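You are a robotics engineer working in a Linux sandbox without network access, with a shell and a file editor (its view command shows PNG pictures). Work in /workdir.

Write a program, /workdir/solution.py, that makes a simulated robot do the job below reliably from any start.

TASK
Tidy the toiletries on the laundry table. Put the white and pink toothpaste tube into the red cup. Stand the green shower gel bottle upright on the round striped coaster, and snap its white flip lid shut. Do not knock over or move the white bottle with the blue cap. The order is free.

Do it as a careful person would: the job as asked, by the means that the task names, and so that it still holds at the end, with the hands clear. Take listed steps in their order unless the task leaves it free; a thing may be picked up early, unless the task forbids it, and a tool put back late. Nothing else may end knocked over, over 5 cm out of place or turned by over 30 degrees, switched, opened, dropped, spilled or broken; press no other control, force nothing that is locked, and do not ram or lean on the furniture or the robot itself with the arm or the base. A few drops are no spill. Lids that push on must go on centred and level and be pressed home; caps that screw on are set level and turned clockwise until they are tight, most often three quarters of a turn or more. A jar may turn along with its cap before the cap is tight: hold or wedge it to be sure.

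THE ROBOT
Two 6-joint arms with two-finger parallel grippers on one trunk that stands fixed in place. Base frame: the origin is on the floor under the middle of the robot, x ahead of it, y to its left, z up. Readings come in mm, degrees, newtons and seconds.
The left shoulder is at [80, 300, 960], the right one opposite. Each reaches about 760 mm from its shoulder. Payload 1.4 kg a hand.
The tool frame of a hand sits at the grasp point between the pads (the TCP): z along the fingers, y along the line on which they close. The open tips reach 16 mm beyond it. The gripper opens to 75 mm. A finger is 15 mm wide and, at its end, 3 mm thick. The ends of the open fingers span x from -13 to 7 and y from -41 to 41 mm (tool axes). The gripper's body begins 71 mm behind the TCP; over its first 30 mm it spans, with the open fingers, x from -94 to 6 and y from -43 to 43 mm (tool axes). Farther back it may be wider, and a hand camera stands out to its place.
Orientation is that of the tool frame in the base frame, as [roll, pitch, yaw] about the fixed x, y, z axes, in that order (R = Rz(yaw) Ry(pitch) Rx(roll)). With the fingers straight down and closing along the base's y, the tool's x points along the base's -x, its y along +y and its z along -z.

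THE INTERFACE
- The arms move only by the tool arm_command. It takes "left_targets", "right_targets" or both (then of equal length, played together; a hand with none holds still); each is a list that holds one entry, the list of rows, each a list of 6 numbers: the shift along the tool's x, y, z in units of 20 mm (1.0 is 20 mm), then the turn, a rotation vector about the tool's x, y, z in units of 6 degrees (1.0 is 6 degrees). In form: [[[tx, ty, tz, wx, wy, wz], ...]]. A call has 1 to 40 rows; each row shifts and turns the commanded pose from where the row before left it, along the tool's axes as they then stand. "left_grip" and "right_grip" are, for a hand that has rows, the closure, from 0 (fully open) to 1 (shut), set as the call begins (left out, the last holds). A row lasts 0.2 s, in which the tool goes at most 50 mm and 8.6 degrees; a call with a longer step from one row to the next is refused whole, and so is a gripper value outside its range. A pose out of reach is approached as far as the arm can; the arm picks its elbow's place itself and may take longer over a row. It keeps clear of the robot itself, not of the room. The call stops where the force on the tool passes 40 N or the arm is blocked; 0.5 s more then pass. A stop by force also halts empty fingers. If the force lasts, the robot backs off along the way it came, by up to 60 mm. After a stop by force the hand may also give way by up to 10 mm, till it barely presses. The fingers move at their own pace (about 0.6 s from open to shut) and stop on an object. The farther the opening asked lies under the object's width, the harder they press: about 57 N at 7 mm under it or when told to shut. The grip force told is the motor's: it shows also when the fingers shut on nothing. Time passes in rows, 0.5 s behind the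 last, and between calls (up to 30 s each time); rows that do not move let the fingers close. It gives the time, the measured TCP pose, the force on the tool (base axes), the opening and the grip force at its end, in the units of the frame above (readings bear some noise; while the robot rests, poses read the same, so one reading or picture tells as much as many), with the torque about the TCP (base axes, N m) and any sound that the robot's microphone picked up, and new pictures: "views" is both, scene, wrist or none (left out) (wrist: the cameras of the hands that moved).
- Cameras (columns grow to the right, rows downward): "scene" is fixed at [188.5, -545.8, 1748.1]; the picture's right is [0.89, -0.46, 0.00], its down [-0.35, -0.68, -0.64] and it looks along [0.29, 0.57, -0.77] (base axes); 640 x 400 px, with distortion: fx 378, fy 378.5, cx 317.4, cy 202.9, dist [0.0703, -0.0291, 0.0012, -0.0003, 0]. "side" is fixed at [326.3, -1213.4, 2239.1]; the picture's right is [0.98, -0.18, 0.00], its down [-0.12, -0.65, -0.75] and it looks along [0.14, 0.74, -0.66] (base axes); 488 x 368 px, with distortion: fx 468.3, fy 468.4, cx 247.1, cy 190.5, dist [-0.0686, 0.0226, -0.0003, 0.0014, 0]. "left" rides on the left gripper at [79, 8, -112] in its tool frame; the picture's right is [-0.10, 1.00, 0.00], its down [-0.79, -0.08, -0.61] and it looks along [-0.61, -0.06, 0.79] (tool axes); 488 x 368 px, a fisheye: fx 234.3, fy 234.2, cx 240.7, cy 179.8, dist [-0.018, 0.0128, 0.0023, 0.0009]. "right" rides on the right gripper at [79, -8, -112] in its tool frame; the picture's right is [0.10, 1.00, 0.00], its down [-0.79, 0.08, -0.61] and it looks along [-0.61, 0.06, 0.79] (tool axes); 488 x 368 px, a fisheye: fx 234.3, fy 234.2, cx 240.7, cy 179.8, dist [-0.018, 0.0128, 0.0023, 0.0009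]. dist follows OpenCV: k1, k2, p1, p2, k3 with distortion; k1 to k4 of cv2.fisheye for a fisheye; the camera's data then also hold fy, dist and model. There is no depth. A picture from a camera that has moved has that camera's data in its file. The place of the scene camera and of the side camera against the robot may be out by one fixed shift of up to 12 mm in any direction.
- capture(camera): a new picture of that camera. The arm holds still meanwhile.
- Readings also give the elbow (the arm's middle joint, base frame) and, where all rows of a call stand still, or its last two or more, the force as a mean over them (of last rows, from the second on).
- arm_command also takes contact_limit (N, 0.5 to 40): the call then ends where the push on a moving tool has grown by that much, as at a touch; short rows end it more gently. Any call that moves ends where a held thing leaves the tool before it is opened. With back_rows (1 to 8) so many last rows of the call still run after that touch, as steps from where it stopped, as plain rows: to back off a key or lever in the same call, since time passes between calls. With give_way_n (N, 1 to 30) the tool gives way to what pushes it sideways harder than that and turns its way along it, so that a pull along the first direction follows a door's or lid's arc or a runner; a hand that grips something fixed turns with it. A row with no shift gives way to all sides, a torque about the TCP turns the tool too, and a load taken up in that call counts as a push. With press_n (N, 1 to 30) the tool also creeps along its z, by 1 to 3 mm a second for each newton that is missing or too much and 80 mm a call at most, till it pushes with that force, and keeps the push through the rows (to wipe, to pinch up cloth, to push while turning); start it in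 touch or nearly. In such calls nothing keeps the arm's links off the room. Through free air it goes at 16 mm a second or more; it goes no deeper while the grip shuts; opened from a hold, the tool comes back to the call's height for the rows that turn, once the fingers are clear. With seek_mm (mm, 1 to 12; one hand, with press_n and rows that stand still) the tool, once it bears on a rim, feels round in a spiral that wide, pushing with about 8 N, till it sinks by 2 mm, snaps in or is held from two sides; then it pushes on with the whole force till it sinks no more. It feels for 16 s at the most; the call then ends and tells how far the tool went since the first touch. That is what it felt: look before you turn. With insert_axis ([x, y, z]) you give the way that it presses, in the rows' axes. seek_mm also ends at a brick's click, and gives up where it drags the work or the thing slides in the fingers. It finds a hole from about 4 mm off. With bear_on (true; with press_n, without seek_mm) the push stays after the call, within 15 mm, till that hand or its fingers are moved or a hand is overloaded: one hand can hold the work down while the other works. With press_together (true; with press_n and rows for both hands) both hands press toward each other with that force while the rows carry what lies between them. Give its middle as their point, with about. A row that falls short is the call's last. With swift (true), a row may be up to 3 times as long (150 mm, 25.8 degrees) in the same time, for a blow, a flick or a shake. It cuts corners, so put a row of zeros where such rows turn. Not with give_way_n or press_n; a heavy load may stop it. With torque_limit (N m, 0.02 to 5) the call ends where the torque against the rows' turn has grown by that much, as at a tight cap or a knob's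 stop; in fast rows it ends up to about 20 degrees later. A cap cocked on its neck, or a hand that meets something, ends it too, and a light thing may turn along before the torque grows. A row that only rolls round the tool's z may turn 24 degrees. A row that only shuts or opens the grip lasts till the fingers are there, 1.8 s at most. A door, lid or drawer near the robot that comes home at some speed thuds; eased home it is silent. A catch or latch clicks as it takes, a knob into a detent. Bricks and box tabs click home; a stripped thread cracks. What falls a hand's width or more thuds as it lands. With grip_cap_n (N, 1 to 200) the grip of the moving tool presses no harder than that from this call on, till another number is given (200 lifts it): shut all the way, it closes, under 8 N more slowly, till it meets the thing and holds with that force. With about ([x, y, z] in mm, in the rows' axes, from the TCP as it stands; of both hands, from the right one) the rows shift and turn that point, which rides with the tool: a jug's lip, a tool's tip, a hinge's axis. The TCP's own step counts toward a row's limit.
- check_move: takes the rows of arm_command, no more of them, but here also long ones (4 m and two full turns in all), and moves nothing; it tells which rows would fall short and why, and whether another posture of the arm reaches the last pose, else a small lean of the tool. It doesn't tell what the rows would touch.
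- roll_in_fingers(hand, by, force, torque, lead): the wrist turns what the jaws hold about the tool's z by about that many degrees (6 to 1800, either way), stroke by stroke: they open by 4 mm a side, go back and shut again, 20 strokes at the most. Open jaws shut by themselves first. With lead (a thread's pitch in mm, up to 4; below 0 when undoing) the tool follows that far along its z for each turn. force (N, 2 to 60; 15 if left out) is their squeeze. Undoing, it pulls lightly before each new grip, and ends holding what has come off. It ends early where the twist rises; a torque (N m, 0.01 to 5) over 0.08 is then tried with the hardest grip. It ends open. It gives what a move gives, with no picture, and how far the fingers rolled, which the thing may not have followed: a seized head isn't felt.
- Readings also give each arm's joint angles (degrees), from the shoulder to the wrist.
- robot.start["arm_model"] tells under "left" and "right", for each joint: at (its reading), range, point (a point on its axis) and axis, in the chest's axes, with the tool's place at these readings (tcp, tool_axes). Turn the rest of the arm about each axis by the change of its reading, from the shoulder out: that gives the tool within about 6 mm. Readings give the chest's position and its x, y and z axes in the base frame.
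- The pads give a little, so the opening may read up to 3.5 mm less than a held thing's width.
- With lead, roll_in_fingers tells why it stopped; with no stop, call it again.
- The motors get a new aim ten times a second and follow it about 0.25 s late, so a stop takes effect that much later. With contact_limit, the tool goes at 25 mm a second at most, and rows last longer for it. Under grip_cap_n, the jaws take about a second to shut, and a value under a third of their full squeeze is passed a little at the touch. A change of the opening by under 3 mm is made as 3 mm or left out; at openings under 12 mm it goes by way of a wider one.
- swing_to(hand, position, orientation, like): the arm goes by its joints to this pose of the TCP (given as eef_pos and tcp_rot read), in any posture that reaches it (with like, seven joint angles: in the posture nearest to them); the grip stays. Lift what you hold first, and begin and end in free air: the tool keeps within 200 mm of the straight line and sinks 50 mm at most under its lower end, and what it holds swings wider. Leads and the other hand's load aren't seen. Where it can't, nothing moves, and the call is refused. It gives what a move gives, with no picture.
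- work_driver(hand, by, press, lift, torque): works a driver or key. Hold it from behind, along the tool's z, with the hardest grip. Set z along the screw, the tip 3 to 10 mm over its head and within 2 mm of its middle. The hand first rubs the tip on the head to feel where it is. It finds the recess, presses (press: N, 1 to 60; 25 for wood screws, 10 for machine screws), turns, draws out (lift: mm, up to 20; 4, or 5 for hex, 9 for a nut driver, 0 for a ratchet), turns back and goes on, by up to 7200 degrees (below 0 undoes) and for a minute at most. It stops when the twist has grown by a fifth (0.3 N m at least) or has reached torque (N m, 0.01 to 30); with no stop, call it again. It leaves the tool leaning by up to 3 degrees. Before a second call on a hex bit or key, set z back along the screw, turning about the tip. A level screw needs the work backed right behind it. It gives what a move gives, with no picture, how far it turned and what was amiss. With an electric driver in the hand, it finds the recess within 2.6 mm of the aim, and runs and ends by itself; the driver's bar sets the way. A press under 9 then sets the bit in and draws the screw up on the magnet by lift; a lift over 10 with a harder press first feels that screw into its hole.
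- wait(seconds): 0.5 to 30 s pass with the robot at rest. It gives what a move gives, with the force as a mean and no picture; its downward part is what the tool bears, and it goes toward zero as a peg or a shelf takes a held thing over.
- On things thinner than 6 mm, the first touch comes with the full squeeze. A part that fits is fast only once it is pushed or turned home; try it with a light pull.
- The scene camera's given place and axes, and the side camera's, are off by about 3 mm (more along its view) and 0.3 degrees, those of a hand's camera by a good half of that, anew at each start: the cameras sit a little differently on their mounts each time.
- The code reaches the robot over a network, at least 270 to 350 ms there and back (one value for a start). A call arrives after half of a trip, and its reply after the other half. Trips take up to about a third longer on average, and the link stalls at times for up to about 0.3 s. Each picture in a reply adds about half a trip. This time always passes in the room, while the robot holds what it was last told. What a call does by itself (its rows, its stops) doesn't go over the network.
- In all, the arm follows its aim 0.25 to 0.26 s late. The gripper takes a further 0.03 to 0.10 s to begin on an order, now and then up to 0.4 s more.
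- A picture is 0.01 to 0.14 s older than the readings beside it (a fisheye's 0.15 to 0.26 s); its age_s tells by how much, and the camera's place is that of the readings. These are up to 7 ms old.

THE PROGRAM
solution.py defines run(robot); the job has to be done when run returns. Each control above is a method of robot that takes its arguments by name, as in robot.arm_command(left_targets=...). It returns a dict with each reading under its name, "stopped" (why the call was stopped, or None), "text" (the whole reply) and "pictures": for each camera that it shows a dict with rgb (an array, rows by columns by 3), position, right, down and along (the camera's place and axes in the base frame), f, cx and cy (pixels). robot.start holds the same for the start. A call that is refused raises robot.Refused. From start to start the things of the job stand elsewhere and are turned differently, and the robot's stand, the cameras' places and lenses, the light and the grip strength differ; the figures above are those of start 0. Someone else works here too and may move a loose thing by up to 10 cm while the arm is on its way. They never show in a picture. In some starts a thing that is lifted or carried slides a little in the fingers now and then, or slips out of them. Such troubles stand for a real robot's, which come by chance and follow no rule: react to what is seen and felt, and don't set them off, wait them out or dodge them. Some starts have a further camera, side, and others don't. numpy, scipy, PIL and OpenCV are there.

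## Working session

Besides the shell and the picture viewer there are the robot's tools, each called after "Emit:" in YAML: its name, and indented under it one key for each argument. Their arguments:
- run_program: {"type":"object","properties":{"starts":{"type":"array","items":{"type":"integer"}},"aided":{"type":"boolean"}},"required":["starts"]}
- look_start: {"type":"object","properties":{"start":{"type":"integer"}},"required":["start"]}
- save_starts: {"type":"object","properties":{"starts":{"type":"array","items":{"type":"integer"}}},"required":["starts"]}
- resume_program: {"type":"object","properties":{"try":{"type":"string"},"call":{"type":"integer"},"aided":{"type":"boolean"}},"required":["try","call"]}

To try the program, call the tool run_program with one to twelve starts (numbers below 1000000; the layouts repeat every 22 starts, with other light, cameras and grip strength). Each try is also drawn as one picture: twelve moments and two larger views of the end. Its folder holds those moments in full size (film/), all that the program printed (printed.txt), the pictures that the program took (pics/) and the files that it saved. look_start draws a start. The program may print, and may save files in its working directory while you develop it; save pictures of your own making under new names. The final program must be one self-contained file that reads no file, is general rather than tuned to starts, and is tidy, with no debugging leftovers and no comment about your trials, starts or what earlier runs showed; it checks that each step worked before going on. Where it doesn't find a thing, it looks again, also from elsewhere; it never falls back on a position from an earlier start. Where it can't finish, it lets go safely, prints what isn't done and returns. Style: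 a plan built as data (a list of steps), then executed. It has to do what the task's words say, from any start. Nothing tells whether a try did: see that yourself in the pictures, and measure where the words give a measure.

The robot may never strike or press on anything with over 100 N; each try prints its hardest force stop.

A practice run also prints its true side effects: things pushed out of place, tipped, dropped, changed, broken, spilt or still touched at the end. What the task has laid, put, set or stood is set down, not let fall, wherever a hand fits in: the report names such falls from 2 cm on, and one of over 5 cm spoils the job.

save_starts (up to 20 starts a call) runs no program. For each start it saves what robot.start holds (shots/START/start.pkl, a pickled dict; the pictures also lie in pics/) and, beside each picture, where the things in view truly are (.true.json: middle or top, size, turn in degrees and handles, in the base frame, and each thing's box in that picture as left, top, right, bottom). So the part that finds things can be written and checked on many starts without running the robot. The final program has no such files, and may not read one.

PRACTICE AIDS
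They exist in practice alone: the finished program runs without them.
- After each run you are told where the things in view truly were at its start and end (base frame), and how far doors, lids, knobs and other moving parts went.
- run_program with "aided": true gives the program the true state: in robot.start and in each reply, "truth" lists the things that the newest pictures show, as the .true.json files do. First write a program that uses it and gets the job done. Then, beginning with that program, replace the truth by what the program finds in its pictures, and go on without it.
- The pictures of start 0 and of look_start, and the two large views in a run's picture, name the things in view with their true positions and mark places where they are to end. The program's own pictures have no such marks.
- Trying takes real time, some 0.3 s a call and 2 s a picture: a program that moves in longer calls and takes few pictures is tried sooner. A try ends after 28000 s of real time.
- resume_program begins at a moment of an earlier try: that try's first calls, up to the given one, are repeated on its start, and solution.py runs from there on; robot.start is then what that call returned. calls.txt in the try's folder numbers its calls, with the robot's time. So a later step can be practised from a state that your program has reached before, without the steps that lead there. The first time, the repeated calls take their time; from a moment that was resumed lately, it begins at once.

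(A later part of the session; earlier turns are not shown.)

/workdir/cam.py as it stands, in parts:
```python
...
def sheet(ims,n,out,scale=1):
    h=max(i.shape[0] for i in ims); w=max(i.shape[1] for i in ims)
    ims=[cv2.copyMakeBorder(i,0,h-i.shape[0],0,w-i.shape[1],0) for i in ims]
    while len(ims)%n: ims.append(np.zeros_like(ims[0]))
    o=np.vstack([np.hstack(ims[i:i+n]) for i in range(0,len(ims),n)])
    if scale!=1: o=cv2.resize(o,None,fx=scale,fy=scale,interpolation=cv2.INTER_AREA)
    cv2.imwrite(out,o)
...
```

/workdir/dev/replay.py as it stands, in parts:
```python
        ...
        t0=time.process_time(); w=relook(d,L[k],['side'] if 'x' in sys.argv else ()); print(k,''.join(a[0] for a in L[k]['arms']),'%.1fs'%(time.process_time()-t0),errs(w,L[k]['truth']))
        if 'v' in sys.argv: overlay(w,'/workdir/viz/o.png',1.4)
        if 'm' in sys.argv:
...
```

Emit:
run_program:
  starts: [222,223,224,225,226,227,228,229,230,231,232,233]

```text
start 222: the program ran to its end; ended at 209 s after 138 calls; force stops 0; side effects: none; picture: runs/041_start222/film.png
truly, at the start (base frame, mm): toothpaste tube middle [633.0, -240.0, 982.0], turned -165.0 degrees; glazed cup middle [763.0, -66.0, 945.0], turned 141.0 degrees; shower gel bottle middle [580.0, 11.0, 988.0], turned 86.0 degrees; beaded coaster middle [738.0, 135.0, 904.0], turned -172.0 degrees; shower gel bottle flip lid middle [564.0, 12.0, 1097.0], turned to 70.0 degrees (shut 0.0, open 150.0); cream cleaner middle [900.0, 59.0, 1003.0], turned -122.0 degrees; laundry table right drawer middle [566.0, -373.0, 798.0], slid to 0.0 (shut 0.0, open 270.0); laundry table left drawer middle [566.0, 132.0, 798.0], slid to 0.0 (shut 0.0, open 270.0); spray bottle middle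 [500.0, -640.0, 1035.0], turned -90.0 degrees; spray bottle trigger middle [500.0, -603.0, 1125.0], turned to -0.0 degrees (shut 0.0, open 20.0)
truly, at the end (base frame, mm): toothpaste tube middle [769.0, -62.0, 987.0], turned -172.0 degrees; glazed cup middle [763.0, -66.0, 945.0], turned 141.0 degrees; shower gel bottle middle [739.0, 137.0, 996.0], turned 117.0 degrees; beaded coaster middle [738.0, 135.0, 904.0], turned -172.0 degrees; shower gel bottle flip lid middle [740.0, 137.0, 1088.0], turned to -0.0 degrees (shut 0.0, open 150.0); cream cleaner middle [900.0, 59.0, 1003.0], turned -122.0 degrees; fuse box main breaker middle [364.0, 450.0, 1381.0], turned to 28.0 degrees (shut -28.0, open 28.0); fuse box lights breaker middle [390.0, 455.0, 1379.0], turned to 28.0 degrees (shut -28.0, open 28.0); fuse box sockets breaker middle [408.0, 455.0, 1379.0], turned to 28.0 degrees (shut -28.0, open 28.0); fuse box cover middle [480.0, 434.0, 1357.0], turned to -0.0 degrees (shut 0.0, open 100.0); spray bottle trigger middle [500.0, -603.0, 1125.0], turned to -0.0 degrees (shut 0.0, open 20.0)
truly, parts that move: shower gel bottle flip lid turns from 0 (shut) to 150 (open) degrees: 70 at the start, -0 to 70 on the way, -0 at the end; laundry table right drawer slides from 0 (shut) to 270 (open) mm: 0 at the start, 0 to 0 on the way, 0 at the end; laundry table left drawer slides from 0 (shut) to 270 (open) mm: 0 at the start, 0 to 0 on the way, 0 at the end; spray bottle trigger turns from 0 (shut) to 20 (open) degrees: -0 at the start, -0 to -0 on the way, -0 at the end; fuse box main breaker turns from -28 (shut) to 28 (open) degrees: 28 at the start, 28 to 28 on the way, 28 at the end; fuse box cover turns from 0 (shut) to 100 (open) degrees: -0 at the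 start, -0 to -0 on the way, -0 at the end; fuse box lights breaker turns from -28 (shut) to 28 (open) degrees: 28 at the start, 28 to 28 on the way, 28 at the end; fuse box sockets breaker turns from -28 (shut) to 28 (open) degrees: 28 at the start, 28 to 28 on the way, 28 at the end
All done.

start 223: the program ran to its end; ended at 187 s after 124 calls; force stops 0; side effects: none; picture: runs/041_start223/film.png
truly, at the start (base frame, mm): toothpaste tube middle [663.0, -235.0, 982.0], turned 101.0 degrees; glazed cup middle [619.0, -54.0, 945.0], turned -95.0 degrees; shower gel bottle middle [501.0, 92.0, 988.0], turned 121.0 degrees; beaded coaster middle [584.0, 270.0, 904.0], turned 179.0 degrees; shower gel bottle flip lid middle [487.0, 84.0, 1097.0], turned to 70.0 degrees (shut 0.0, open 150.0); cream cleaner middle [757.0, 251.0, 1003.0], turned 174.0 degrees; laundry table right drawer middle [616.0, -323.0, 798.0], slid to 0.0 (shut 0.0, open 270.0); laundry table left drawer middle [616.0, 182.0, 798.0], slid to 0.0 (shut 0.0, open 270.0); spray bottle middle [550.0, -590.0, 1035.0], turned -90.0 degrees; spray bottle trigger middle [550.0, -553.0, 1125.0], turned to -0.0 degrees (shut 0.0, open 20.0); cream cleaner flip lid middle [757.0, 251.0, 1110.0], turned to -0.0 degrees (shut 0.0, open 150.0)
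truly, at the end (base frame, mm): toothpaste tube middle [616.0, -55.0, 987.0], turned 173.0 degrees; glazed cup middle [619.0, -54.0, 945.0], turned -95.0 degrees; shower gel bottle middle [583.0, 271.0, 996.0], turned 126.0 degrees; beaded coaster middle [584.0, 270.0, 904.0], turned 179.0 degrees; shower gel bottle flip lid middle [584.0, 272.0, 1088.0], turned to -0.0 degrees (shut 0.0, open 150.0); cream cleaner middle [757.0, 251.0, 1003.0], turned 174.0 degrees; fuse box main breaker middle [414.0, 500.0, 1381.0], turned to 28.0 degrees (shut -28.0, open 28.0); fuse box lights breaker middle [440.0, 505.0, 1379.0], turned to 28.0 degrees (shut -28.0, open 28.0); fuse box sockets breaker middle [458.0, 505.0, 1379.0], turned to 28.0 degrees (shut -28.0, open 28.0); spray bottle trigger middle [550.0, -553.0, 1125.0], turned to -0.0 degrees (shut 0.0, open 20.0); fuse box cover middle [530.0, 484.0, 1357.0], turned to -0.0 degrees (shut 0.0, open 100.0)
truly, parts that move: shower gel bottle flip lid turns from 0 (shut) to 150 (open) degrees: 70 at the start, -0 to 70 on the way, -0 at the end; laundry table right drawer slides from 0 (shut) to 270 (open) mm: 0 at the start, 0 to 0 on the way, 0 at the end; laundry table left drawer slides from 0 (shut) to 270 (open) mm: 0 at the start, 0 to 0 on the way, 0 at the end; spray bottle trigger turns from 0 (shut) to 20 (open) degrees: -0 at the start, -0 to -0 on the way, -0 at the end; cream cleaner flip lid turns from 0 (shut) to 150 (open) degrees: -0 at the start, -0 to -0 on the way, -0 at the end; fuse box cover turns from 0 (shut) to 100 (open) degrees: -0 at the start, -0 to -0 on the way, -0 at the end; fuse box lights breaker turns from -28 (shut) to 28 (open) degrees: 28 at the start, 28 to 28 on the way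, 28 at the end; fuse box sockets breaker turns from -28 (shut) to 28 (open) degrees: 28 at the start, 28 to 28 on the way, 28 at the end
All done.

start 224: the program ran to its end; ended at 212 s after 123 calls; force stops 0; side effects: none; picture: runs/041_start224/film.png
truly, at the start (base frame, mm): toothpaste tube middle [590.0, -199.0, 982.0], turned -153.0 degrees; glazed cup middle [740.0, 97.0, 945.0], turned 96.0 degrees; shower gel bottle middle [526.0, 185.0, 988.0], turned -93.0 degrees; beaded coaster middle [726.0, 223.0, 904.0], turned 94.0 degrees; shower gel bottle flip lid middle [542.0, 184.0, 1097.0], turned to 70.0 degrees (shut 0.0, open 150.0); cream cleaner middle [913.0, 312.0, 1003.0], turned -23.0 degrees; spray bottle middle [600.0, -440.0, 1035.0], turned -90.0 degrees; laundry table left drawer middle [666.0, 332.0, 798.0], slid to 0.0 (shut 0.0, open 270.0); laundry table right drawer middle [666.0, -173.0, 798.0], slid to 0.0 (shut 0.0, open 270.0); spray bottle trigger middle [600.0, -403.0, 1125.0], turned to -0.0 degrees (shut 0.0, open 20.0)
truly, at the end (base frame, mm): toothpaste tube middle [746.0, 102.0, 987.0], turned -153.0 degrees; glazed cup middle [740.0, 97.0, 945.0], turned 96.0 degrees; shower gel bottle middle [726.0, 223.0, 996.0], turned -121.0 degrees; beaded coaster middle [726.0, 223.0, 904.0], turned 94.0 degrees; shower gel bottle flip lid middle [725.0, 223.0, 1088.0], turned to -0.0 degrees (shut 0.0, open 150.0); cream cleaner middle [913.0, 312.0, 1003.0], turned -23.0 degrees; spray bottle trigger middle [600.0, -403.0, 1125.0], turned to -0.0 degrees (shut 0.0, open 20.0); spray bottle middle [600.0, -440.0, 1035.0], turned -90.0 degrees
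truly, parts that move: shower gel bottle flip lid turns from 0 (shut) to 150 (open) degrees: 70 at the start, -0 to 70 on the way, -0 at the end; laundry table left drawer slides from 0 (shut) to 270 (open) mm: 0 at the start, 0 to 0 on the way, 0 at the end; laundry table right drawer slides from 0 (shut) to 270 (open) mm: 0 at the start, 0 to 0 on the way, 0 at the end; spray bottle trigger turns from 0 (shut) to 20 (open) degrees: -0 at the start, -0 to -0 on the way, -0 at the end; cream cleaner flip lid turns from 0 (shut) to 150 (open) degrees: -0 at the start, -0 to -0 on the way, -0 at the end; iron heat dial turns from 0 (shut) to 270 (open) degrees: 0 at the start, 0 to 0 on the way, 0 at the end
All done.

start 225: the program ran to its end; ended at 241 s after 160 calls; force stops 0; side effects: none; picture: runs/041_start225/film.png
truly, at the start (base frame, mm): toothpaste tube middle [567.0, -211.0, 982.0], turned 150.0 degrees; glazed cup middle [754.0, -11.0, 945.0], turned -155.0 degrees; shower gel bottle middle [543.0, 108.0, 988.0], turned 171.0 degrees; beaded coaster middle [727.0, 202.0, 904.0], turned 15.0 degrees; shower gel bottle flip lid middle [540.0, 92.0, 1097.0], turned to 70.0 degrees (shut 0.0, open 150.0); cream cleaner middle [933.0, -5.0, 1003.0], turned -20.0 degrees; laundry table right drawer middle [666.0, -373.0, 798.0], slid to 0.0 (shut 0.0, open 270.0); laundry table left drawer middle [666.0, 132.0, 798.0], slid to 0.0 (shut 0.0, open 270.0); spray bottle middle [600.0, -640.0, 1035.0], turned -90.0 degrees; spray bottle trigger middle [600.0, -603.0, 1125.0], turned to -0.0 degrees (shut 0.0, open 20.0)
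truly, at the end (base frame, mm): toothpaste tube middle [762.0, -9.0, 987.0], turned -168.0 degrees; glazed cup middle [754.0, -11.0, 945.0], turned -155.0 degrees; shower gel bottle middle [723.0, 202.0, 996.0], turned 131.0 degrees; beaded coaster middle [727.0, 202.0, 904.0], turned 15.0 degrees; shower gel bottle flip lid middle [723.0, 202.0, 1088.0], turned to -0.0 degrees (shut 0.0, open 150.0); cream cleaner middle [933.0, -5.0, 1003.0], turned -20.0 degrees; fuse box main breaker middle [464.0, 450.0, 1381.0], turned to 28.0 degrees (shut -28.0, open 28.0); fuse box lights breaker middle [490.0, 455.0, 1379.0], turned to 28.0 degrees (shut -28.0, open 28.0); fuse box sockets breaker middle [508.0, 455.0, 1379.0], turned to 28.0 degrees (shut -28.0, open 28.0); fuse box cover middle [580.0, 434.0, 1357.0], turned to -0.0 degrees (shut 0.0, open 100.0)
truly, parts that move: shower gel bottle flip lid turns from 0 (shut) to 150 (open) degrees: 70 at the start, -0 to 70 on the way, -0 at the end; laundry table right drawer slides from 0 (shut) to 270 (open) mm: 0 at the start, 0 to 0 on the way, 0 at the end; laundry table left drawer slides from 0 (shut) to 270 (open) mm: 0 at the start, 0 to 0 on the way, 0 at the end; spray bottle trigger turns from 0 (shut) to 20 (open) degrees: -0 at the start, -0 to -0 on the way, -0 at the end; fuse box cover turns from 0 (shut) to 100 (open) degrees: -0 at the start, -0 to -0 on the way, -0 at the end; fuse box main breaker turns from -28 (shut) to 28 (open) degrees: 28 at the start, 28 to 28 on the way, 28 at the end; fuse box lights breaker turns from -28 (shut) to 28 (open) degrees: 28 at the start, 28 to 28 on the way, 28 at the end; fuse box sockets breaker turns from -28 (shut) to 28 (open) degrees: 28 at the start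, 28 to 28 on the way, 28 at the end
All done.

start 226: the program ran to its end; ended at 221 s after 140 calls; force stops 0; side effects: none; picture: runs/041_start226/film.png
truly, at the start (base frame, mm): toothpaste tube middle [535.0, -263.0, 982.0], turned -77.0 degrees; glazed cup middle [689.0, -247.0, 945.0], turned 2.0 degrees; shower gel bottle middle [554.0, -3.0, 988.0], turned 119.0 degrees; beaded coaster middle [754.0, 161.0, 904.0], turned -171.0 degrees; shower gel bottle flip lid middle [540.0, -11.0, 1097.0], turned to 70.0 degrees (shut 0.0, open 150.0); cream cleaner middle [942.0, 77.0, 1003.0], turned 4.0 degrees; laundry table right drawer middle [566.0, -373.0, 798.0], slid to 0.0 (shut 0.0, open 270.0); laundry table left drawer middle [566.0, 132.0, 798.0], slid to 0.0 (shut 0.0, open 270.0); spray bottle middle [500.0, -640.0, 1035.0], turned -90.0 degrees; spray bottle trigger middle [500.0, -603.0, 1125.0], turned to -0.0 degrees (shut 0.0, open 20.0)
truly, at the end (base frame, mm): toothpaste tube middle [692.0, -249.0, 987.0], turned -25.0 degrees; glazed cup middle [689.0, -247.0, 945.0], turned 2.0 degrees; shower gel bottle middle [753.0, 162.0, 996.0], turned 128.0 degrees; beaded coaster middle [754.0, 161.0, 904.0], turned -171.0 degrees; shower gel bottle flip lid middle [753.0, 162.0, 1088.0], turned to -0.0 degrees (shut 0.0, open 150.0); cream cleaner middle [942.0, 77.0, 1003.0], turned 4.0 degrees; fuse box main breaker middle [364.0, 450.0, 1381.0], turned to 28.0 degrees (shut -28.0, open 28.0); fuse box lights breaker middle [390.0, 455.0, 1379.0], turned to 28.0 degrees (shut -28.0, open 28.0); fuse box sockets breaker middle [408.0, 455.0, 1379.0], turned to 28.0 degrees (shut -28.0, open 28.0); fuse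 box cover middle [480.0, 434.0, 1357.0], turned to -0.0 degrees (shut 0.0, open 100.0); spray bottle trigger middle [500.0, -603.0, 1125.0], turned to -0.0 degrees (shut 0.0, open 20.0)
truly, parts that move: shower gel bottle flip lid turns from 0 (shut) to 150 (open) degrees: 70 at the start, -0 to 70 on the way, -0 at the end; laundry table right drawer slides from 0 (shut) to 270 (open) mm: 0 at the start, 0 to 0 on the way, 0 at the end; laundry table left drawer slides from 0 (shut) to 270 (open) mm: 0 at the start, 0 to 0 on the way, 0 at the end; spray bottle trigger turns from 0 (shut) to 20 (open) degrees: -0 at the start, -0 to -0 on the way, -0 at the end; fuse box main breaker turns from -28 (shut) to 28 (open) degrees: 28 at the start, 28 to 28 on the way, 28 at the end; fuse box cover turns from 0 (shut) to 100 (open) degrees: -0 at the start, -0 to -0 on the way, -0 at the end; fuse box lights breaker turns from -28 (shut) to 28 (open) degrees: 28 at the start, 28 to 28 on the way, 28 at the end; fuse box sockets breaker turns from -28 (shut) to 28 (open) degrees: 28 at the start, 28 to 28 on the way, 28 at the end
All done.

start 227: the program ran to its end; ended at 296 s after 188 calls; force stops 0; side effects: none; picture: runs/041_start227/film.png
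truly, at the start (base frame, mm): toothpaste tube middle [480.0, -182.0, 982.0], turned 28.0 degrees; glazed cup middle [761.0, -111.0, 945.0], turned -70.0 degrees; shower gel bottle middle [493.0, -31.0, 988.0], turned -16.0 degrees; beaded coaster middle [572.0, 203.0, 904.0], turned -177.0 degrees; shower gel bottle flip lid middle [497.0, -15.0, 1097.0], turned to 70.0 degrees (shut 0.0, open 150.0); cream cleaner middle [777.0, 51.0, 1003.0], turned 32.0 degrees; laundry table right drawer middle [566.0, -423.0, 798.0], slid to 0.0 (shut 0.0, open 270.0); laundry table left drawer middle [566.0, 82.0, 798.0], slid to 0.0 (shut 0.0, open 270.0)
truly, at the end (base frame, mm): toothpaste tube middle [766.0, -108.0, 987.0], turned 15.0 degrees; glazed cup middle [761.0, -111.0, 945.0], turned -70.0 degrees; shower gel bottle middle [570.0, 205.0, 996.0], turned 70.0 degrees; beaded coaster middle [572.0, 203.0, 904.0], turned -177.0 degrees; shower gel bottle flip lid middle [570.0, 205.0, 1088.0], turned to -0.0 degrees (shut 0.0, open 150.0); cream cleaner middle [777.0, 51.0, 1003.0], turned 32.0 degrees; fuse box main breaker middle [364.0, 400.0, 1381.0], turned to 28.0 degrees (shut -28.0, open 28.0); fuse box lights breaker middle [390.0, 405.0, 1379.0], turned to 28.0 degrees (shut -28.0, open 28.0); fuse box sockets breaker middle [408.0, 405.0, 1379.0], turned to 28.0 degrees (shut -28.0, open 28.0); fuse box cover middle [480.0, 384.0, 1357.0], turned to -0.0 degrees (shut 0.0, open 100.0); fuse box oven breaker middle [570.0, 405.0, 1379.0], turned to 28.0 degrees (shut -28.0, open 28.0)
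truly, parts that move: shower gel bottle flip lid turns from 0 (shut) to 150 (open) degrees: 70 at the start, -0 to 70 on the way, -0 at the end; laundry table right drawer slides from 0 (shut) to 270 (open) mm: 0 at the start, 0 to 0 on the way, 0 at the end; laundry table left drawer slides from 0 (shut) to 270 (open) mm: 0 at the start, 0 to 0 on the way, 0 at the end; fuse box cover turns from 0 (shut) to 100 (open) degrees: -0 at the start, -0 to -0 on the way, -0 at the end; fuse box sockets breaker turns from -28 (shut) to 28 (open) degrees: 28 at the start, 28 to 28 on the way, 28 at the end; fuse box oven breaker turns from -28 (shut) to 28 (open) degrees: 28 at the start, 28 to 28 on the way, 28 at the end; fuse box main breaker turns from -28 (shut) to 28 (open) degrees: 28 at the start, 28 to 28 on the way, 28 at the end; cream cleaner flip lid turns from 0 (shut) to 150 (open) degrees: -0 at the start, -0 to -0 on the way, -0 at the end
All done.

start 228: the program ran to its end; ended at 188 s after 129 calls; force stops 0; side effects: none; picture: runs/041_start228/film.png
truly, at the start (base frame, mm): toothpaste tube middle [678.0, -21.0, 982.0], turned -162.0 degrees; glazed cup middle [681.0, 76.0, 945.0], turned 8.0 degrees; shower gel bottle middle [542.0, 308.0, 988.0], turned 85.0 degrees; beaded coaster middle [664.0, 255.0, 904.0], turned -117.0 degrees; shower gel bottle flip lid middle [526.0, 309.0, 1097.0], turned to 70.0 degrees (shut 0.0, open 150.0); cream cleaner middle [915.0, 176.0, 1003.0], turned -47.0 degrees; laundry table right drawer middle [566.0, -323.0, 798.0], slid to 0.0 (shut 0.0, open 270.0); laundry table left drawer middle [566.0, 182.0, 798.0], slid to 0.0 (shut 0.0, open 270.0); spray bottle middle [500.0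, -590.0, 1035.0], turned -90.0 degrees; spray bottle trigger middle [500.0, -553.0, 1125.0], turned to -0.0 degrees (shut 0.0, open 20.0)
truly, at the end (base frame, mm): toothpaste tube middle [678.0, 79.0, 987.0], turned 149.0 degrees; glazed cup middle [681.0, 76.0, 945.0], turned 8.0 degrees; shower gel bottle middle [664.0, 255.0, 996.0], turned 67.0 degrees; beaded coaster middle [664.0, 255.0, 904.0], turned -117.0 degrees; shower gel bottle flip lid middle [664.0, 255.0, 1088.0], turned to -0.0 degrees (shut 0.0, open 150.0); cream cleaner middle [915.0, 176.0, 1003.0], turned -47.0 degrees; fuse box main breaker middle [364.0, 500.0, 1381.0], turned to 28.0 degrees (shut -28.0, open 28.0); spray bottle trigger middle [500.0, -553.0, 1125.0], turned to -0.0 degrees (shut 0.0, open 20.0); fuse box cover middle [480.0, 484.0, 1357.0], turned to -0.0 degrees (shut 0.0, open 100.0)
truly, parts that move: shower gel bottle flip lid turns from 0 (shut) to 150 (open) degrees: 70 at the start, -0 to 70 on the way, -0 at the end; laundry table right drawer slides from 0 (shut) to 270 (open) mm: 0 at the start, 0 to 0 on the way, 0 at the end; laundry table left drawer slides from 0 (shut) to 270 (open) mm: 0 at the start, 0 to 0 on the way, 0 at the end; spray bottle trigger turns from 0 (shut) to 20 (open) degrees: -0 at the start, -0 to -0 on the way, -0 at the end; fuse box main breaker turns from -28 (shut) to 28 (open) degrees: 28 at the start, 28 to 28 on the way, 28 at the end; fuse box cover turns from 0 (shut) to 100 (open) degrees: -0 at the start, -0 to -0 on the way, -0 at the end; fuse box sockets breaker turns from -28 (shut) to 28 (open) degrees: 28 at the start, 28 to 28 on the way, 28 at the end; fuse box oven breaker turns from -28 (shut) to 28 (open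) degrees: 28 at the start, 28 to 28 on the way, 28 at the end
All done.

start 229: the program ran to its end; ended at 193 s after 128 calls; force stops 0; side effects: none; picture: runs/041_start229/film.png
truly, at the start (base frame, mm): toothpaste tube middle [513.0, -236.0, 982.0], turned 136.0 degrees; glazed cup middle [793.0, -156.0, 945.0], turned 177.0 degrees; shower gel bottle middle [488.0, 210.0, 988.0], turned 77.0 degrees; beaded coaster middle [645.0, 143.0, 904.0], turned -134.0 degrees; shower gel bottle flip lid middle [472.0, 214.0, 1097.0], turned to 70.0 degrees (shut 0.0, open 150.0); cream cleaner middle [912.0, 156.0, 1003.0], turned 28.0 degrees; laundry table right drawer middle [566.0, -423.0, 798.0], slid to 0.0 (shut 0.0, open 270.0); laundry table left drawer middle [566.0, 82.0, 798.0], slid to 0.0 (shut 0.0, open 270.0); spray bottle middle [500.0, -690.0, 1035.0], turned -90.0 degrees
truly, at the end (base frame, mm): toothpaste tube middle [802.0, -156.0, 987.0], turned -170.0 degrees; glazed cup middle [793.0, -156.0, 945.0], turned 177.0 degrees; shower gel bottle middle [644.0, 141.0, 996.0], turned 46.0 degrees; beaded coaster middle [645.0, 143.0, 904.0], turned -134.0 degrees; shower gel bottle flip lid middle [644.0, 141.0, 1088.0], turned to -0.0 degrees (shut 0.0, open 150.0); cream cleaner middle [912.0, 156.0, 1003.0], turned 28.0 degrees; fuse box main breaker middle [364.0, 400.0, 1381.0], turned to 28.0 degrees (shut -28.0, open 28.0); fuse box lights breaker middle [390.0, 405.0, 1379.0], turned to 28.0 degrees (shut -28.0, open 28.0); fuse box sockets breaker middle [408.0, 405.0, 1379.0], turned to 28.0 degrees (shut -28.0, open 28.0); fuse box cover middle [480.0, 384.0, 1357.0], turned to -0.0 degrees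 (shut 0.0, open 100.0); fuse box oven breaker middle [570.0, 405.0, 1379.0], turned to 28.0 degrees (shut -28.0, open 28.0)
truly, parts that move: shower gel bottle flip lid turns from 0 (shut) to 150 (open) degrees: 70 at the start, -0 to 70 on the way, -0 at the end; laundry table right drawer slides from 0 (shut) to 270 (open) mm: 0 at the start, 0 to 0 on the way, 0 at the end; laundry table left drawer slides from 0 (shut) to 270 (open) mm: 0 at the start, 0 to 0 on the way, 0 at the end; fuse box main breaker turns from -28 (shut) to 28 (open) degrees: 28 at the start, 28 to 28 on the way, 28 at the end; fuse box cover turns from 0 (shut) to 100 (open) degrees: -0 at the start, -0 to -0 on the way, -0 at the end; fuse box lights breaker turns from -28 (shut) to 28 (open) degrees: 28 at the start, 28 to 28 on the way, 28 at the end; fuse box sockets breaker turns from -28 (shut) to 28 (open) degrees: 28 at the start, 28 to 28 on the way, 28 at the end; fuse box oven breaker turns from -28 (shut) to 28 (open) degrees: 28 at the start, 28 to 28 on the way, 28 at the end
All done.

start 230: the program ran to its end; ended at 187 s after 126 calls; force stops 0; side effects: none; picture: runs/041_start230/film.png
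truly, at the start (base frame, mm): toothpaste tube middle [623.0, -370.0, 982.0], turned -175.0 degrees; glazed cup middle [801.0, -210.0, 945.0], turned -140.0 degrees; shower gel bottle middle [534.0, -62.0, 988.0], turned 146.0 degrees; beaded coaster middle [684.0, 69.0, 904.0], turned 56.0 degrees; shower gel bottle flip lid middle [525.0, -76.0, 1097.0], turned to 70.0 degrees (shut 0.0, open 150.0); cream cleaner middle [880.0, 23.0, 1003.0], turned -25.0 degrees; laundry table right drawer middle [566.0, -323.0, 798.0], slid to 0.0 (shut 0.0, open 270.0); laundry table left drawer middle [566.0, 182.0, 798.0], slid to 0.0 (shut 0.0, open 270.0); spray bottle middle [500.0, -590.0, 1035.0], turned -90.0 degrees; spray bottle trigger middle [500.0, -553.0, 1125.0], turned to -0.0 degrees (shut 0.0, open 20.0)
truly, at the end (base frame, mm): toothpaste tube middle [809.0, -208.0, 988.0], turned -165.0 degrees; glazed cup middle [801.0, -210.0, 945.0], turned -140.0 degrees; shower gel bottle middle [686.0, 74.0, 996.0], turned 112.0 degrees; beaded coaster middle [684.0, 69.0, 904.0], turned 56.0 degrees; shower gel bottle flip lid middle [687.0, 75.0, 1088.0], turned to -0.0 degrees (shut 0.0, open 150.0); cream cleaner middle [880.0, 23.0, 1003.0], turned -25.0 degrees; fuse box main breaker middle [364.0, 500.0, 1381.0], turned to 28.0 degrees (shut -28.0, open 28.0); spray bottle trigger middle [500.0, -553.0, 1125.0], turned to -0.0 degrees (shut 0.0, open 20.0); fuse box cover middle [480.0, 484.0, 1357.0], turned to -0.0 degrees (shut 0.0, open 100.0); spray bottle middle [500.0, -590.0, 1035.0], turned -90.0 degrees; laundry table left drawer middle [566.0, 182.0, 798.0], slid to 0.0 (shut 0.0, open 270.0)
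truly, parts that move: shower gel bottle flip lid turns from 0 (shut) to 150 (open) degrees: 70 at the start, -0 to 70 on the way, -0 at the end; laundry table right drawer slides from 0 (shut) to 270 (open) mm: 0 at the start, 0 to 0 on the way, 0 at the end; laundry table left drawer slides from 0 (shut) to 270 (open) mm: 0 at the start, 0 to 0 on the way, 0 at the end; spray bottle trigger turns from 0 (shut) to 20 (open) degrees: -0 at the start, -0 to -0 on the way, -0 at the end; fuse box main breaker turns from -28 (shut) to 28 (open) degrees: 28 at the start, 28 to 28 on the way, 28 at the end; fuse box cover turns from 0 (shut) to 100 (open) degrees: -0 at the start, -0 to -0 on the way, -0 at the end; fuse box sockets breaker turns from -28 (shut) to 28 (open) degrees: 28 at the start, 28 to 28 on the way, 28 at the end; cream cleaner flip lid turns from 0 (shut) to 150 (open) degrees: -0 at the start, -0 to -0 on the way, -0 at the end
All done.

start 231: the program ran to its end; ended at 322 s after 223 calls; force stops 0; side effects: none; picture: runs/041_start231/film.png
truly, at the start (base frame, mm): toothpaste tube middle [594.0, -167.0, 982.0], turned -43.0 degrees; glazed cup middle [738.0, 66.0, 945.0], turned 40.0 degrees; shower gel bottle middle [487.0, 227.0, 988.0], turned 12.0 degrees; beaded coaster middle [658.0, 323.0, 904.0], turned 146.0 degrees; shower gel bottle flip lid middle [484.0, 243.0, 1097.0], turned to 70.0 degrees (shut 0.0, open 150.0); cream cleaner middle [839.0, 228.0, 1003.0], turned -138.0 degrees; laundry table right drawer middle [566.0, -423.0, 798.0], slid to 0.0 (shut 0.0, open 270.0); laundry table left drawer middle [566.0, 82.0, 798.0], slid to 0.0 (shut 0.0, open 270.0)
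truly, at the end (base frame, mm): toothpaste tube middle [741.0, 65.0, 987.0], turned 0.0 degrees; glazed cup middle [738.0, 66.0, 945.0], turned 40.0 degrees; shower gel bottle middle [658.0, 323.0, 996.0], turned 5.0 degrees; beaded coaster middle [658.0, 323.0, 904.0], turned 146.0 degrees; shower gel bottle flip lid middle [658.0, 323.0, 1088.0], turned to -0.0 degrees (shut 0.0, open 150.0); cream cleaner middle [839.0, 228.0, 1003.0], turned -138.0 degrees; fuse box main breaker middle [364.0, 400.0, 1381.0], turned to 28.0 degrees (shut -28.0, open 28.0); fuse box lights breaker middle [390.0, 405.0, 1379.0], turned to 28.0 degrees (shut -28.0, open 28.0); fuse box sockets breaker middle [408.0, 405.0, 1379.0], turned to 28.0 degrees (shut -28.0, open 28.0); fuse box cover middle [480.0, 384.0, 1357.0], turned to -0.0 degrees (shut 0.0, open 100.0); fuse box oven breaker middle [570.0, 405.0, 1379.0], turned to 28.0 degrees (shut -28.0, open 28.0)
truly, parts that move: shower gel bottle flip lid turns from 0 (shut) to 150 (open) degrees: 70 at the start, -0 to 70 on the way, -0 at the end; laundry table right drawer slides from 0 (shut) to 270 (open) mm: 0 at the start, 0 to 0 on the way, 0 at the end; laundry table left drawer slides from 0 (shut) to 270 (open) mm: 0 at the start, 0 to 0 on the way, 0 at the end; fuse box main breaker turns from -28 (shut) to 28 (open) degrees: 28 at the start, 28 to 28 on the way, 28 at the end; fuse box sockets breaker turns from -28 (shut) to 28 (open) degrees: 28 at the start, 28 to 28 on the way, 28 at the end; fuse box cover turns from 0 (shut) to 100 (open) degrees: -0 at the start, -0 to -0 on the way, -0 at the end; fuse box oven breaker turns from -28 (shut) to 28 (open) degrees: 28 at the start, 28 to 28 on the way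, 28 at the end; fuse box lights breaker turns from -28 (shut) to 28 (open) degrees: 28 at the start, 28 to 28 on the way, 28 at the end
while carrying the tube: the left arm stopped: stopped in row 6 (left hand): the held thing left the tool; the commanded pose is now the measured one
put the toothpaste tube into the cup: the tube has slipped out of the fingers
All done.

start 232: the program ran to its end; ended at 196 s after 122 calls; force stops 0; side effects: none; picture: runs/041_start232/film.png
truly, at the start (base frame, mm): toothpaste tube middle [621.0, -162.0, 982.0], turned 56.0 degrees; glazed cup middle [716.0, 7.0, 945.0], turned 178.0 degrees; shower gel bottle middle [551.0, 79.0, 988.0], turned -114.0 degrees; beaded coaster middle [677.0, 191.0, 904.0], turned -55.0 degrees; shower gel bottle flip lid middle [566.0, 72.0, 1097.0], turned to 70.0 degrees (shut 0.0, open 150.0); cream cleaner middle [860.0, 108.0, 1003.0], turned -2.0 degrees; spray bottle trigger middle [400.0, -603.0, 1125.0], turned to -0.0 degrees (shut 0.0, open 20.0); spray bottle middle [400.0, -640.0, 1035.0], turned -90.0 degrees; laundry table left drawer middle [466.0, 132.0, 798.0], slid to 0.0 (shut 0.0, open 270.0); laundry table right drawer middle [466.0, -373.0, 798.0], slid to 0.0 (shut 0.0, open 270.0); fuse box cover middle [380.0, 434.0, 1357.0], turned to -0.0 degrees (shut 0.0, open 100.0); fuse box main breaker middle [264.0, 450.0, 1381.0], turned to 28.0 degrees (shut -28.0, open 28.0)
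truly, at the end (base frame, mm): toothpaste tube middle [722.0, 12.0, 987.0], turned 34.0 degrees; glazed cup middle [716.0, 7.0, 945.0], turned 178.0 degrees; shower gel bottle middle [675.0, 193.0, 996.0], turned -133.0 degrees; beaded coaster middle [677.0, 191.0, 904.0], turned -55.0 degrees; shower gel bottle flip lid middle [674.0, 193.0, 1088.0], turned to -0.0 degrees (shut 0.0, open 150.0); cream cleaner middle [860.0, 108.0, 1003.0], turned -2.0 degrees; fuse box cover middle [380.0, 434.0, 1357.0], turned to -0.0 degrees (shut 0.0, open 100.0); fuse box main breaker middle [264.0, 450.0, 1381.0], turned to 28.0 degrees (shut -28.0, open 28.0); spray bottle trigger middle [400.0, -603.0, 1125.0], turned to -0.0 degrees (shut 0.0, open 20.0); fuse box oven breaker middle [470.0, 455.0, 1379.0], turned to 28.0 degrees (shut -28.0, open 28.0); laundry table left drawer middle [466.0, 132.0, 798.0], slid to 0.0 (shut 0.0, open 270.0); laundry table right drawer middle [466.0, -373.0, 798.0], slid to 0.0 (shut 0.0, open 270.0); spray bottle middle [400.0, -640.0, 1035.0], turned -90.0 degrees
truly, parts that move: shower gel bottle flip lid turns from 0 (shut) to 150 (open) degrees: 70 at the start, -0 to 70 on the way, -0 at the end; spray bottle trigger turns from 0 (shut) to 20 (open) degrees: -0 at the start, -0 to -0 on the way, -0 at the end; laundry table left drawer slides from 0 (shut) to 270 (open) mm: 0 at the start, 0 to 0 on the way, 0 at the end; laundry table right drawer slides from 0 (shut) to 270 (open) mm: 0 at the start, 0 to 0 on the way, 0 at the end; fuse box cover turns from 0 (shut) to 100 (open) degrees: -0 at the start, -0 to -0 on the way, -0 at the end; fuse box main breaker turns from -28 (shut) to 28 (open) degrees: 28 at the start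, 28 to 28 on the way, 28 at the end; fuse box oven breaker turns from -28 (shut) to 28 (open) degrees: 28 at the start, 28 to 28 on the way, 28 at the end; cream cleaner flip lid turns from 0 (shut) to 150 (open) degrees: -0 at the start, -0 to -0 on the way, -0 at the end
All done.

start 233: the program ran to its end; ended at 183 s after 117 calls; force stops 0; side effects: none; picture: runs/041_start233/film.png
truly, at the start (base frame, mm): toothpaste tube middle [559.0, -416.0, 982.0], turned -40.0 degrees; glazed cup middle [624.0, -183.0, 945.0], turned 52.0 degrees; shower gel bottle middle [477.0, 76.0, 988.0], turned -133.0 degrees; beaded coaster middle [550.0, 204.0, 904.0], turned 12.0 degrees; shower gel bottle flip lid middle [489.0, 65.0, 1097.0], turned to 70.0 degrees (shut 0.0, open 150.0); cream cleaner middle [849.0, -21.0, 1003.0], turned 64.0 degrees; laundry table right drawer middle [516.0, -323.0, 798.0], slid to 0.0 (shut 0.0, open 270.0); laundry table left drawer middle [516.0, 182.0, 798.0], slid to 0.0 (shut 0.0, open 270.0); spray bottle middle [450.0, -590.0, 1035.0], turned -90.0 degrees; spray bottle trigger middle [450.0, -553.0, 1125.0], turned to -0.0 degrees (shut 0.0, open 20.0)
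truly, at the end (base frame, mm): toothpaste tube middle [620.0, -182.0, 987.0], turned -17.0 degrees; glazed cup middle [624.0, -183.0, 945.0], turned 52.0 degrees; shower gel bottle middle [549.0, 206.0, 996.0], turned -132.0 degrees; beaded coaster middle [550.0, 204.0, 904.0], turned 12.0 degrees; shower gel bottle flip lid middle [549.0, 206.0, 1088.0], turned to -0.0 degrees (shut 0.0, open 150.0); cream cleaner middle [849.0, -21.0, 1003.0], turned 64.0 degrees; spray bottle trigger middle [450.0, -553.0, 1125.0], turned to -0.0 degrees (shut 0.0, open 20.0); fuse box main breaker middle [314.0, 500.0, 1381.0], turned to 28.0 degrees (shut -28.0, open 28.0); fuse box lights breaker middle [340.0, 505.0, 1379.0], turned to 28.0 degrees (shut -28.0, open 28.0); fuse box cover middle [430.0, 484.0, 1357.0], turned to -0.0 degrees (shut 0.0, open 100.0); spray bottle middle [450.0, -590.0, 1035.0], turned -90.0 degrees; laundry table right drawer middle [516.0, -323.0, 798.0], slid to 0.0 (shut 0.0, open 270.0); laundry table left drawer middle [516.0, 182.0, 798.0], slid to 0.0 (shut 0.0, open 270.0)
truly, parts that move: shower gel bottle flip lid turns from 0 (shut) to 150 (open) degrees: 70 at the start, -0 to 70 on the way, -0 at the end; laundry table right drawer slides from 0 (shut) to 270 (open) mm: 0 at the start, 0 to 0 on the way, 0 at the end; laundry table left drawer slides from 0 (shut) to 270 (open) mm: 0 at the start, 0 to 0 on the way, 0 at the end; spray bottle trigger turns from 0 (shut) to 20 (open) degrees: -0 at the start, -0 to -0 on the way, -0 at the end; fuse box main breaker turns from -28 (shut) to 28 (open) degrees: 28 at the start, 28 to 28 on the way, 28 at the end; fuse box cover turns from 0 (shut) to 100 (open) degrees: -0 at the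 start, -0 to -0 on the way, -0 at the end; fuse box lights breaker turns from -28 (shut) to 28 (open) degrees: 28 at the start, 28 to 28 on the way, 28 at the end; fuse box sockets breaker turns from -28 (shut) to 28 (open) degrees: 28 at the start, 28 to 28 on the way, 28 at the end
All done.
```

View /workdir/runs/041_start231/film.png

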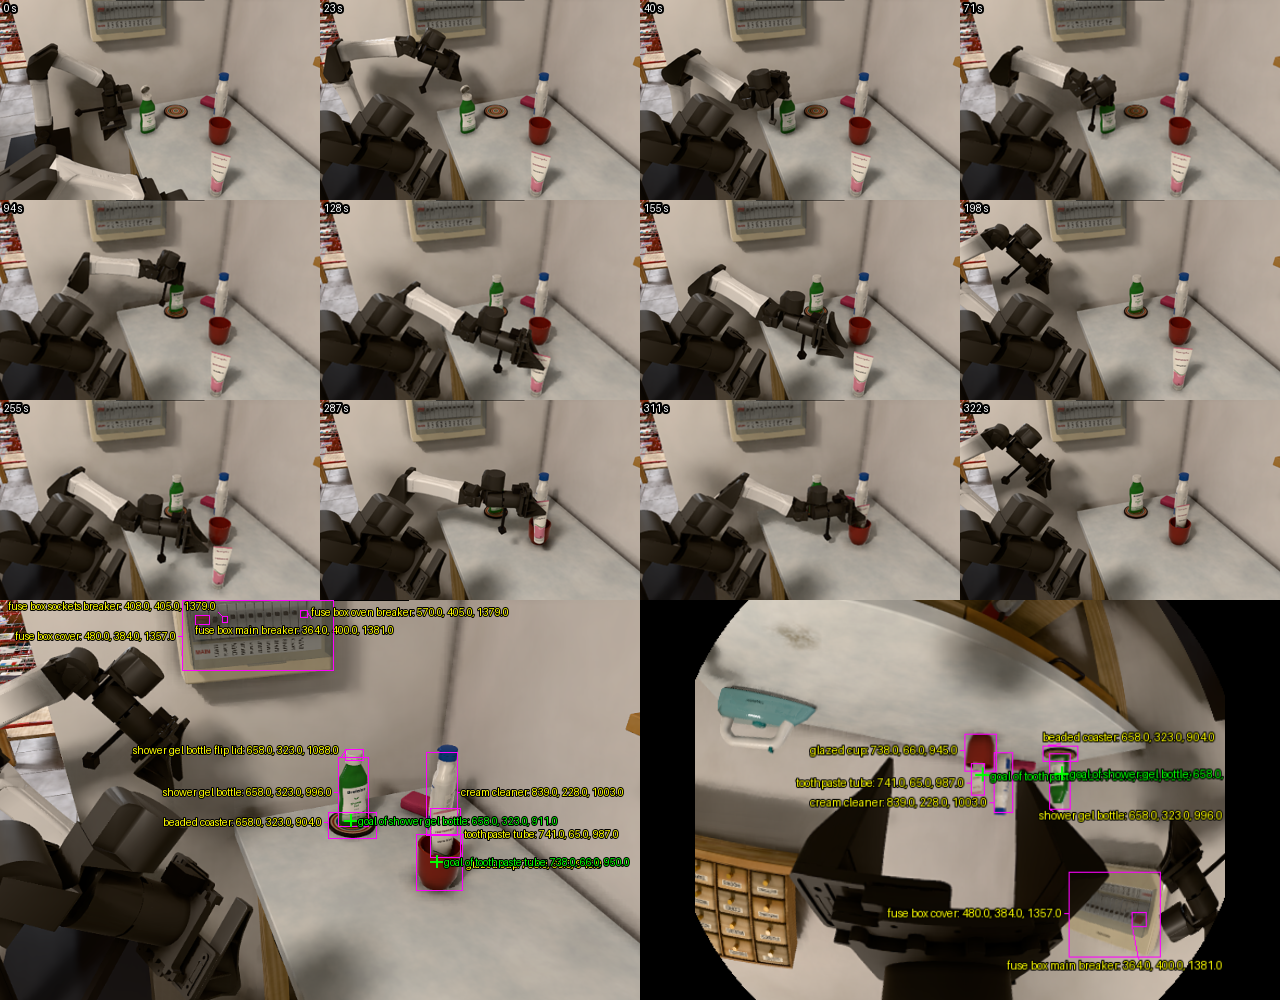

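View /workdir/runs/041_start227/film.png

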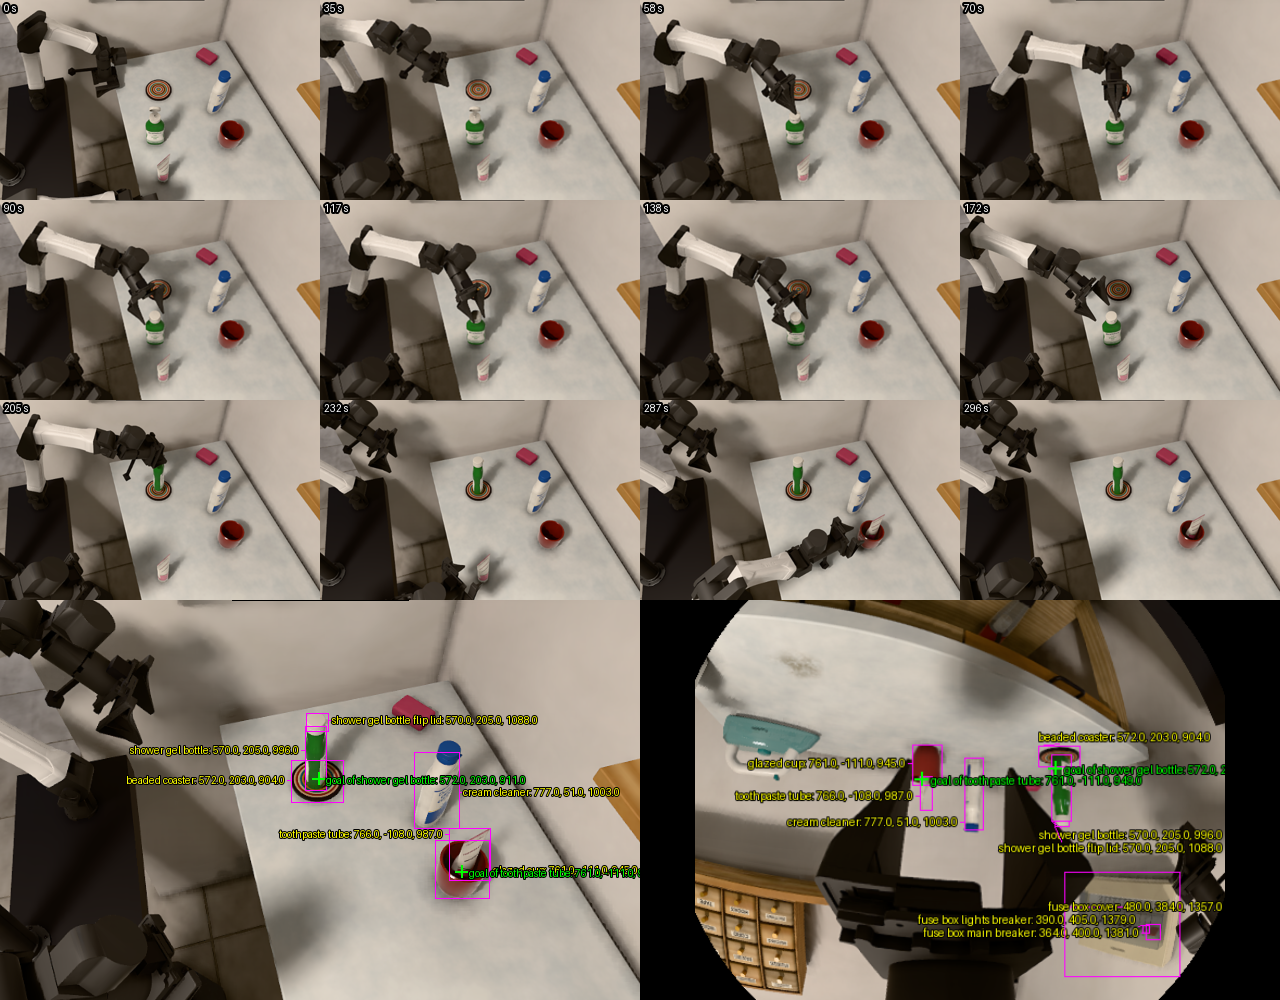

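```bash
cd /workdir; ls runs/041_start227; head -c 1500 runs/041_start227/calls.txt; for d in runs/041_*; do echo $d $(grep -c -i -E 'thud|blocked' $d/calls.txt); done
```

```text
calls.txt
film
film.png
pics
printed.txt
solution.py
1 0.3 s capture
2 0.9 s capture
3 24.2 s arm_command
4 27.1 s arm_command
5 27.4 s capture
6 28.0 s capture
7 28.5 s capture
8 29.0 s capture
9 35.5 s arm_command
10 35.8 s capture
11 36.3 s capture
12 36.8 s capture
13 39.7 s arm_command
14 40.0 s capture
15 40.5 s capture
16 41.1 s capture
17 43.2 s arm_command
18 44.5 s arm_command
19 45.8 s arm_command
20 49.2 s arm_command
21 50.4 s arm_command
22 52.1 s arm_command
23 52.6 s capture
24 53.2 s capture
25 53.8 s capture
26 57.8 s arm_command
27 58.2 s capture
28 58.7 s capture
29 59.2 s capture
30 63.4 s arm_command
31 63.7 s capture
32 64.2 s capture
33 64.7 s capture
34 67.2 s arm_command
35 68.4 s arm_command
36 70.1 s arm_command
37 71.4 s arm_command
38 72.7 s arm_command
39 74.2 s arm_command
40 75.8 s arm_command
41 77.2 s arm_command
42 78.9 s arm_command
43 79.2 s capture
44 79.7 s capture
45 80.3 s capture
46 84.2 s arm_command
47 84.6 s capture
48 85.1 s capture
49 85.6 s capture
50 88.0 s arm_command
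51 89.8 s arm_command
52 91.7 s arm_command
53 93.0 s arm_command
54 94.2 s arm_command
55 95.5 s arm_command
56 98.5 s arm_command
57 100.5 s arm_command
58 102.0 s arm_command
59 102.3 s capture
60 102.8 s capture
61 103.4 s capture
62 108.5 s arm_command
63 110.0 s arm_command
64 110.4 s capture
65 110.8 s capture
66 111.4 s capture
67 115.2 s arm_command
68 116.6 s arm_command
69 118.6 s arm_command
70 119.9 s arm_command
71 122.0 s arm_command
72 124.5 s arm_command
73 124.8 s capture
74 125.3 s capture
75 12runs/041_start222 0
runs/041_start223 0
runs/041_start224 0
runs/041_start225 0
runs/041_start226 0
runs/041_start227 0
runs/041_start228 0
runs/041_start229 0
runs/041_start230 0
runs/041_start231 0
runs/041_start232 0
runs/041_start233 0
```

```bash
cd /workdir; ls runs/041_start227/pics | grep png | tr '\n' ' '; echo; sed -n 74,125p runs/041_start227/calls.txt | tr '\n' ';'; grep -n "^def " cam.py; cat runs/041_start227/pics/000_left.json
```

```text
000_left.png 000_right.png 000_scene.png 000_side.png 001_scene.png 002_side.png 006_scene.png 007_side.png 008_left.png 009_right.png 012_scene.png 013_side.png 014_left.png 016_scene.png 017_side.png 018_left.png 027_scene.png 028_side.png 029_left.png 032_scene.png 033_side.png 034_left.png 037_scene.png 038_side.png 039_left.png 051_scene.png 052_side.png 053_left.png 055_scene.png 056_side.png 057_left.png 070_scene.png 071_side.png 072_left.png 076_scene.png 077_side.png 078_left.png 087_scene.png 088_side.png 089_left.png 091_scene.png 092_side.png 093_left.png 104_scene.png 105_side.png 106_left.png 109_scene.png 110_side.png 111_left.png 120_scene.png 121_side.png 122_left.png 124_scene.png 125_side.png 126_left.png 136_scene.png 137_side.png 138_left.png 141_scene.png 142_side.png 143_left.png 146_scene.png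 147_side.png 148_left.png 157_scene.png 158_side.png 159_left.png 162_scene.png 163_side.png 164_right.png 166_scene.png 167_side.png 168_right.png 179_scene.png 180_side.png 181_right.png 184_scene.png 185_side.png 186_right.png 189_scene.png 190_side.png 191_right.png 202_scene.png 203_side.png 204_right.png 206_scene.png 207_side.png 208_left.png 209_right.png 
74 125.3 s capture;75 125.8 s capture;76 128.6 s arm_command;77 129.0 s capture;78 129.6 s capture;79 130.1 s capture;80 132.6 s arm_command;81 133.8 s arm_command;82 135.7 s arm_command;83 137.5 s arm_command;84 138.7 s arm_command;85 141.7 s arm_command;86 144.3 s arm_command;87 145.8 s arm_command;88 146.1 s capture;89 146.6 s capture;90 147.2 s capture;91 151.1 s arm_command;92 152.6 s arm_command;93 153.0 s capture;94 153.5 s capture;95 154.0 s capture;96 157.6 s arm_command;97 158.8 s arm_command;98 160.1 s arm_command;99 162.0 s arm_command;100 163.2 s arm_command;101 165.3 s arm_command;102 167.8 s arm_command;103 168.2 s capture;104 168.7 s capture;105 169.3 s capture;106 172.0 s arm_command;107 172.4 s capture;108 172.9 s capture;109 173.5 s capture;110 175.8 s arm_command;111 177.7 s arm_command;112 178.9 s arm_command;113 180.7 s arm_command;114 182.0 s arm_command;115 185.0 s arm_command;116 187.1 s arm_command;117 188.5 s arm_command;118 188.9 s capture;119 189.5 s capture;120 190.0 s capture;121 195.2 s arm_command;122 196.6 s arm_command;123 197.1 s capture;124 197.6 s capture;125 198.1 s capture;2:def load(s): return pickle.load(open(f'shots/{s}/start.pkl','rb'))
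3:def truth(s):
8:def proj(p,P):
20:def crop(im,c,h,w=None,k=4,gam=1.0):
26:def pic(f):
30:def sheet(ims,n,out,scale=1):
37:def rectify(p,P,span,size=(300,560),up=(0,0,1.)):
44:def looks(d):
48:def rundir(s,run=''): return sorted(glob.glob(f'/workdir/runs/{run}*_start{s}'))[-1]
{"position": [227.5, 308.8, 994.9], "right": [0.0989, 0.9951, -0.0037], "down": [0.7834, -0.0755, 0.6169], "along": [0.6136, -0.0638, -0.787], "f": 234.3, "cx": 240.7, "cy": 179.8, "fy": 234.2, "dist": [-0.018, 0.0128, 0.0023, 0.0009], "model": "fisheye", "age_s": 0.205}
```

```bash
cd /workdir; python3 - <<'E'
from cam import *
import cv2
d='runs/041_start227/pics/'
ims=[]
for n in ('053_left','057_left','072_left','078_left','089_left','106_left','111_left','122_left','138_left','143_left','148_left','159_left'):
    im=cv2.imread(d+n+'.png'); im=cv2.rotate(im,cv2.ROTATE_180)[20:330,84:404].copy(); cv2.putText(im,n,(5,18),0,.6,(0,255,255),2); ims.append(im)
sheet(ims,4,'viz/o.png')
E
```

```text
(no output)
```

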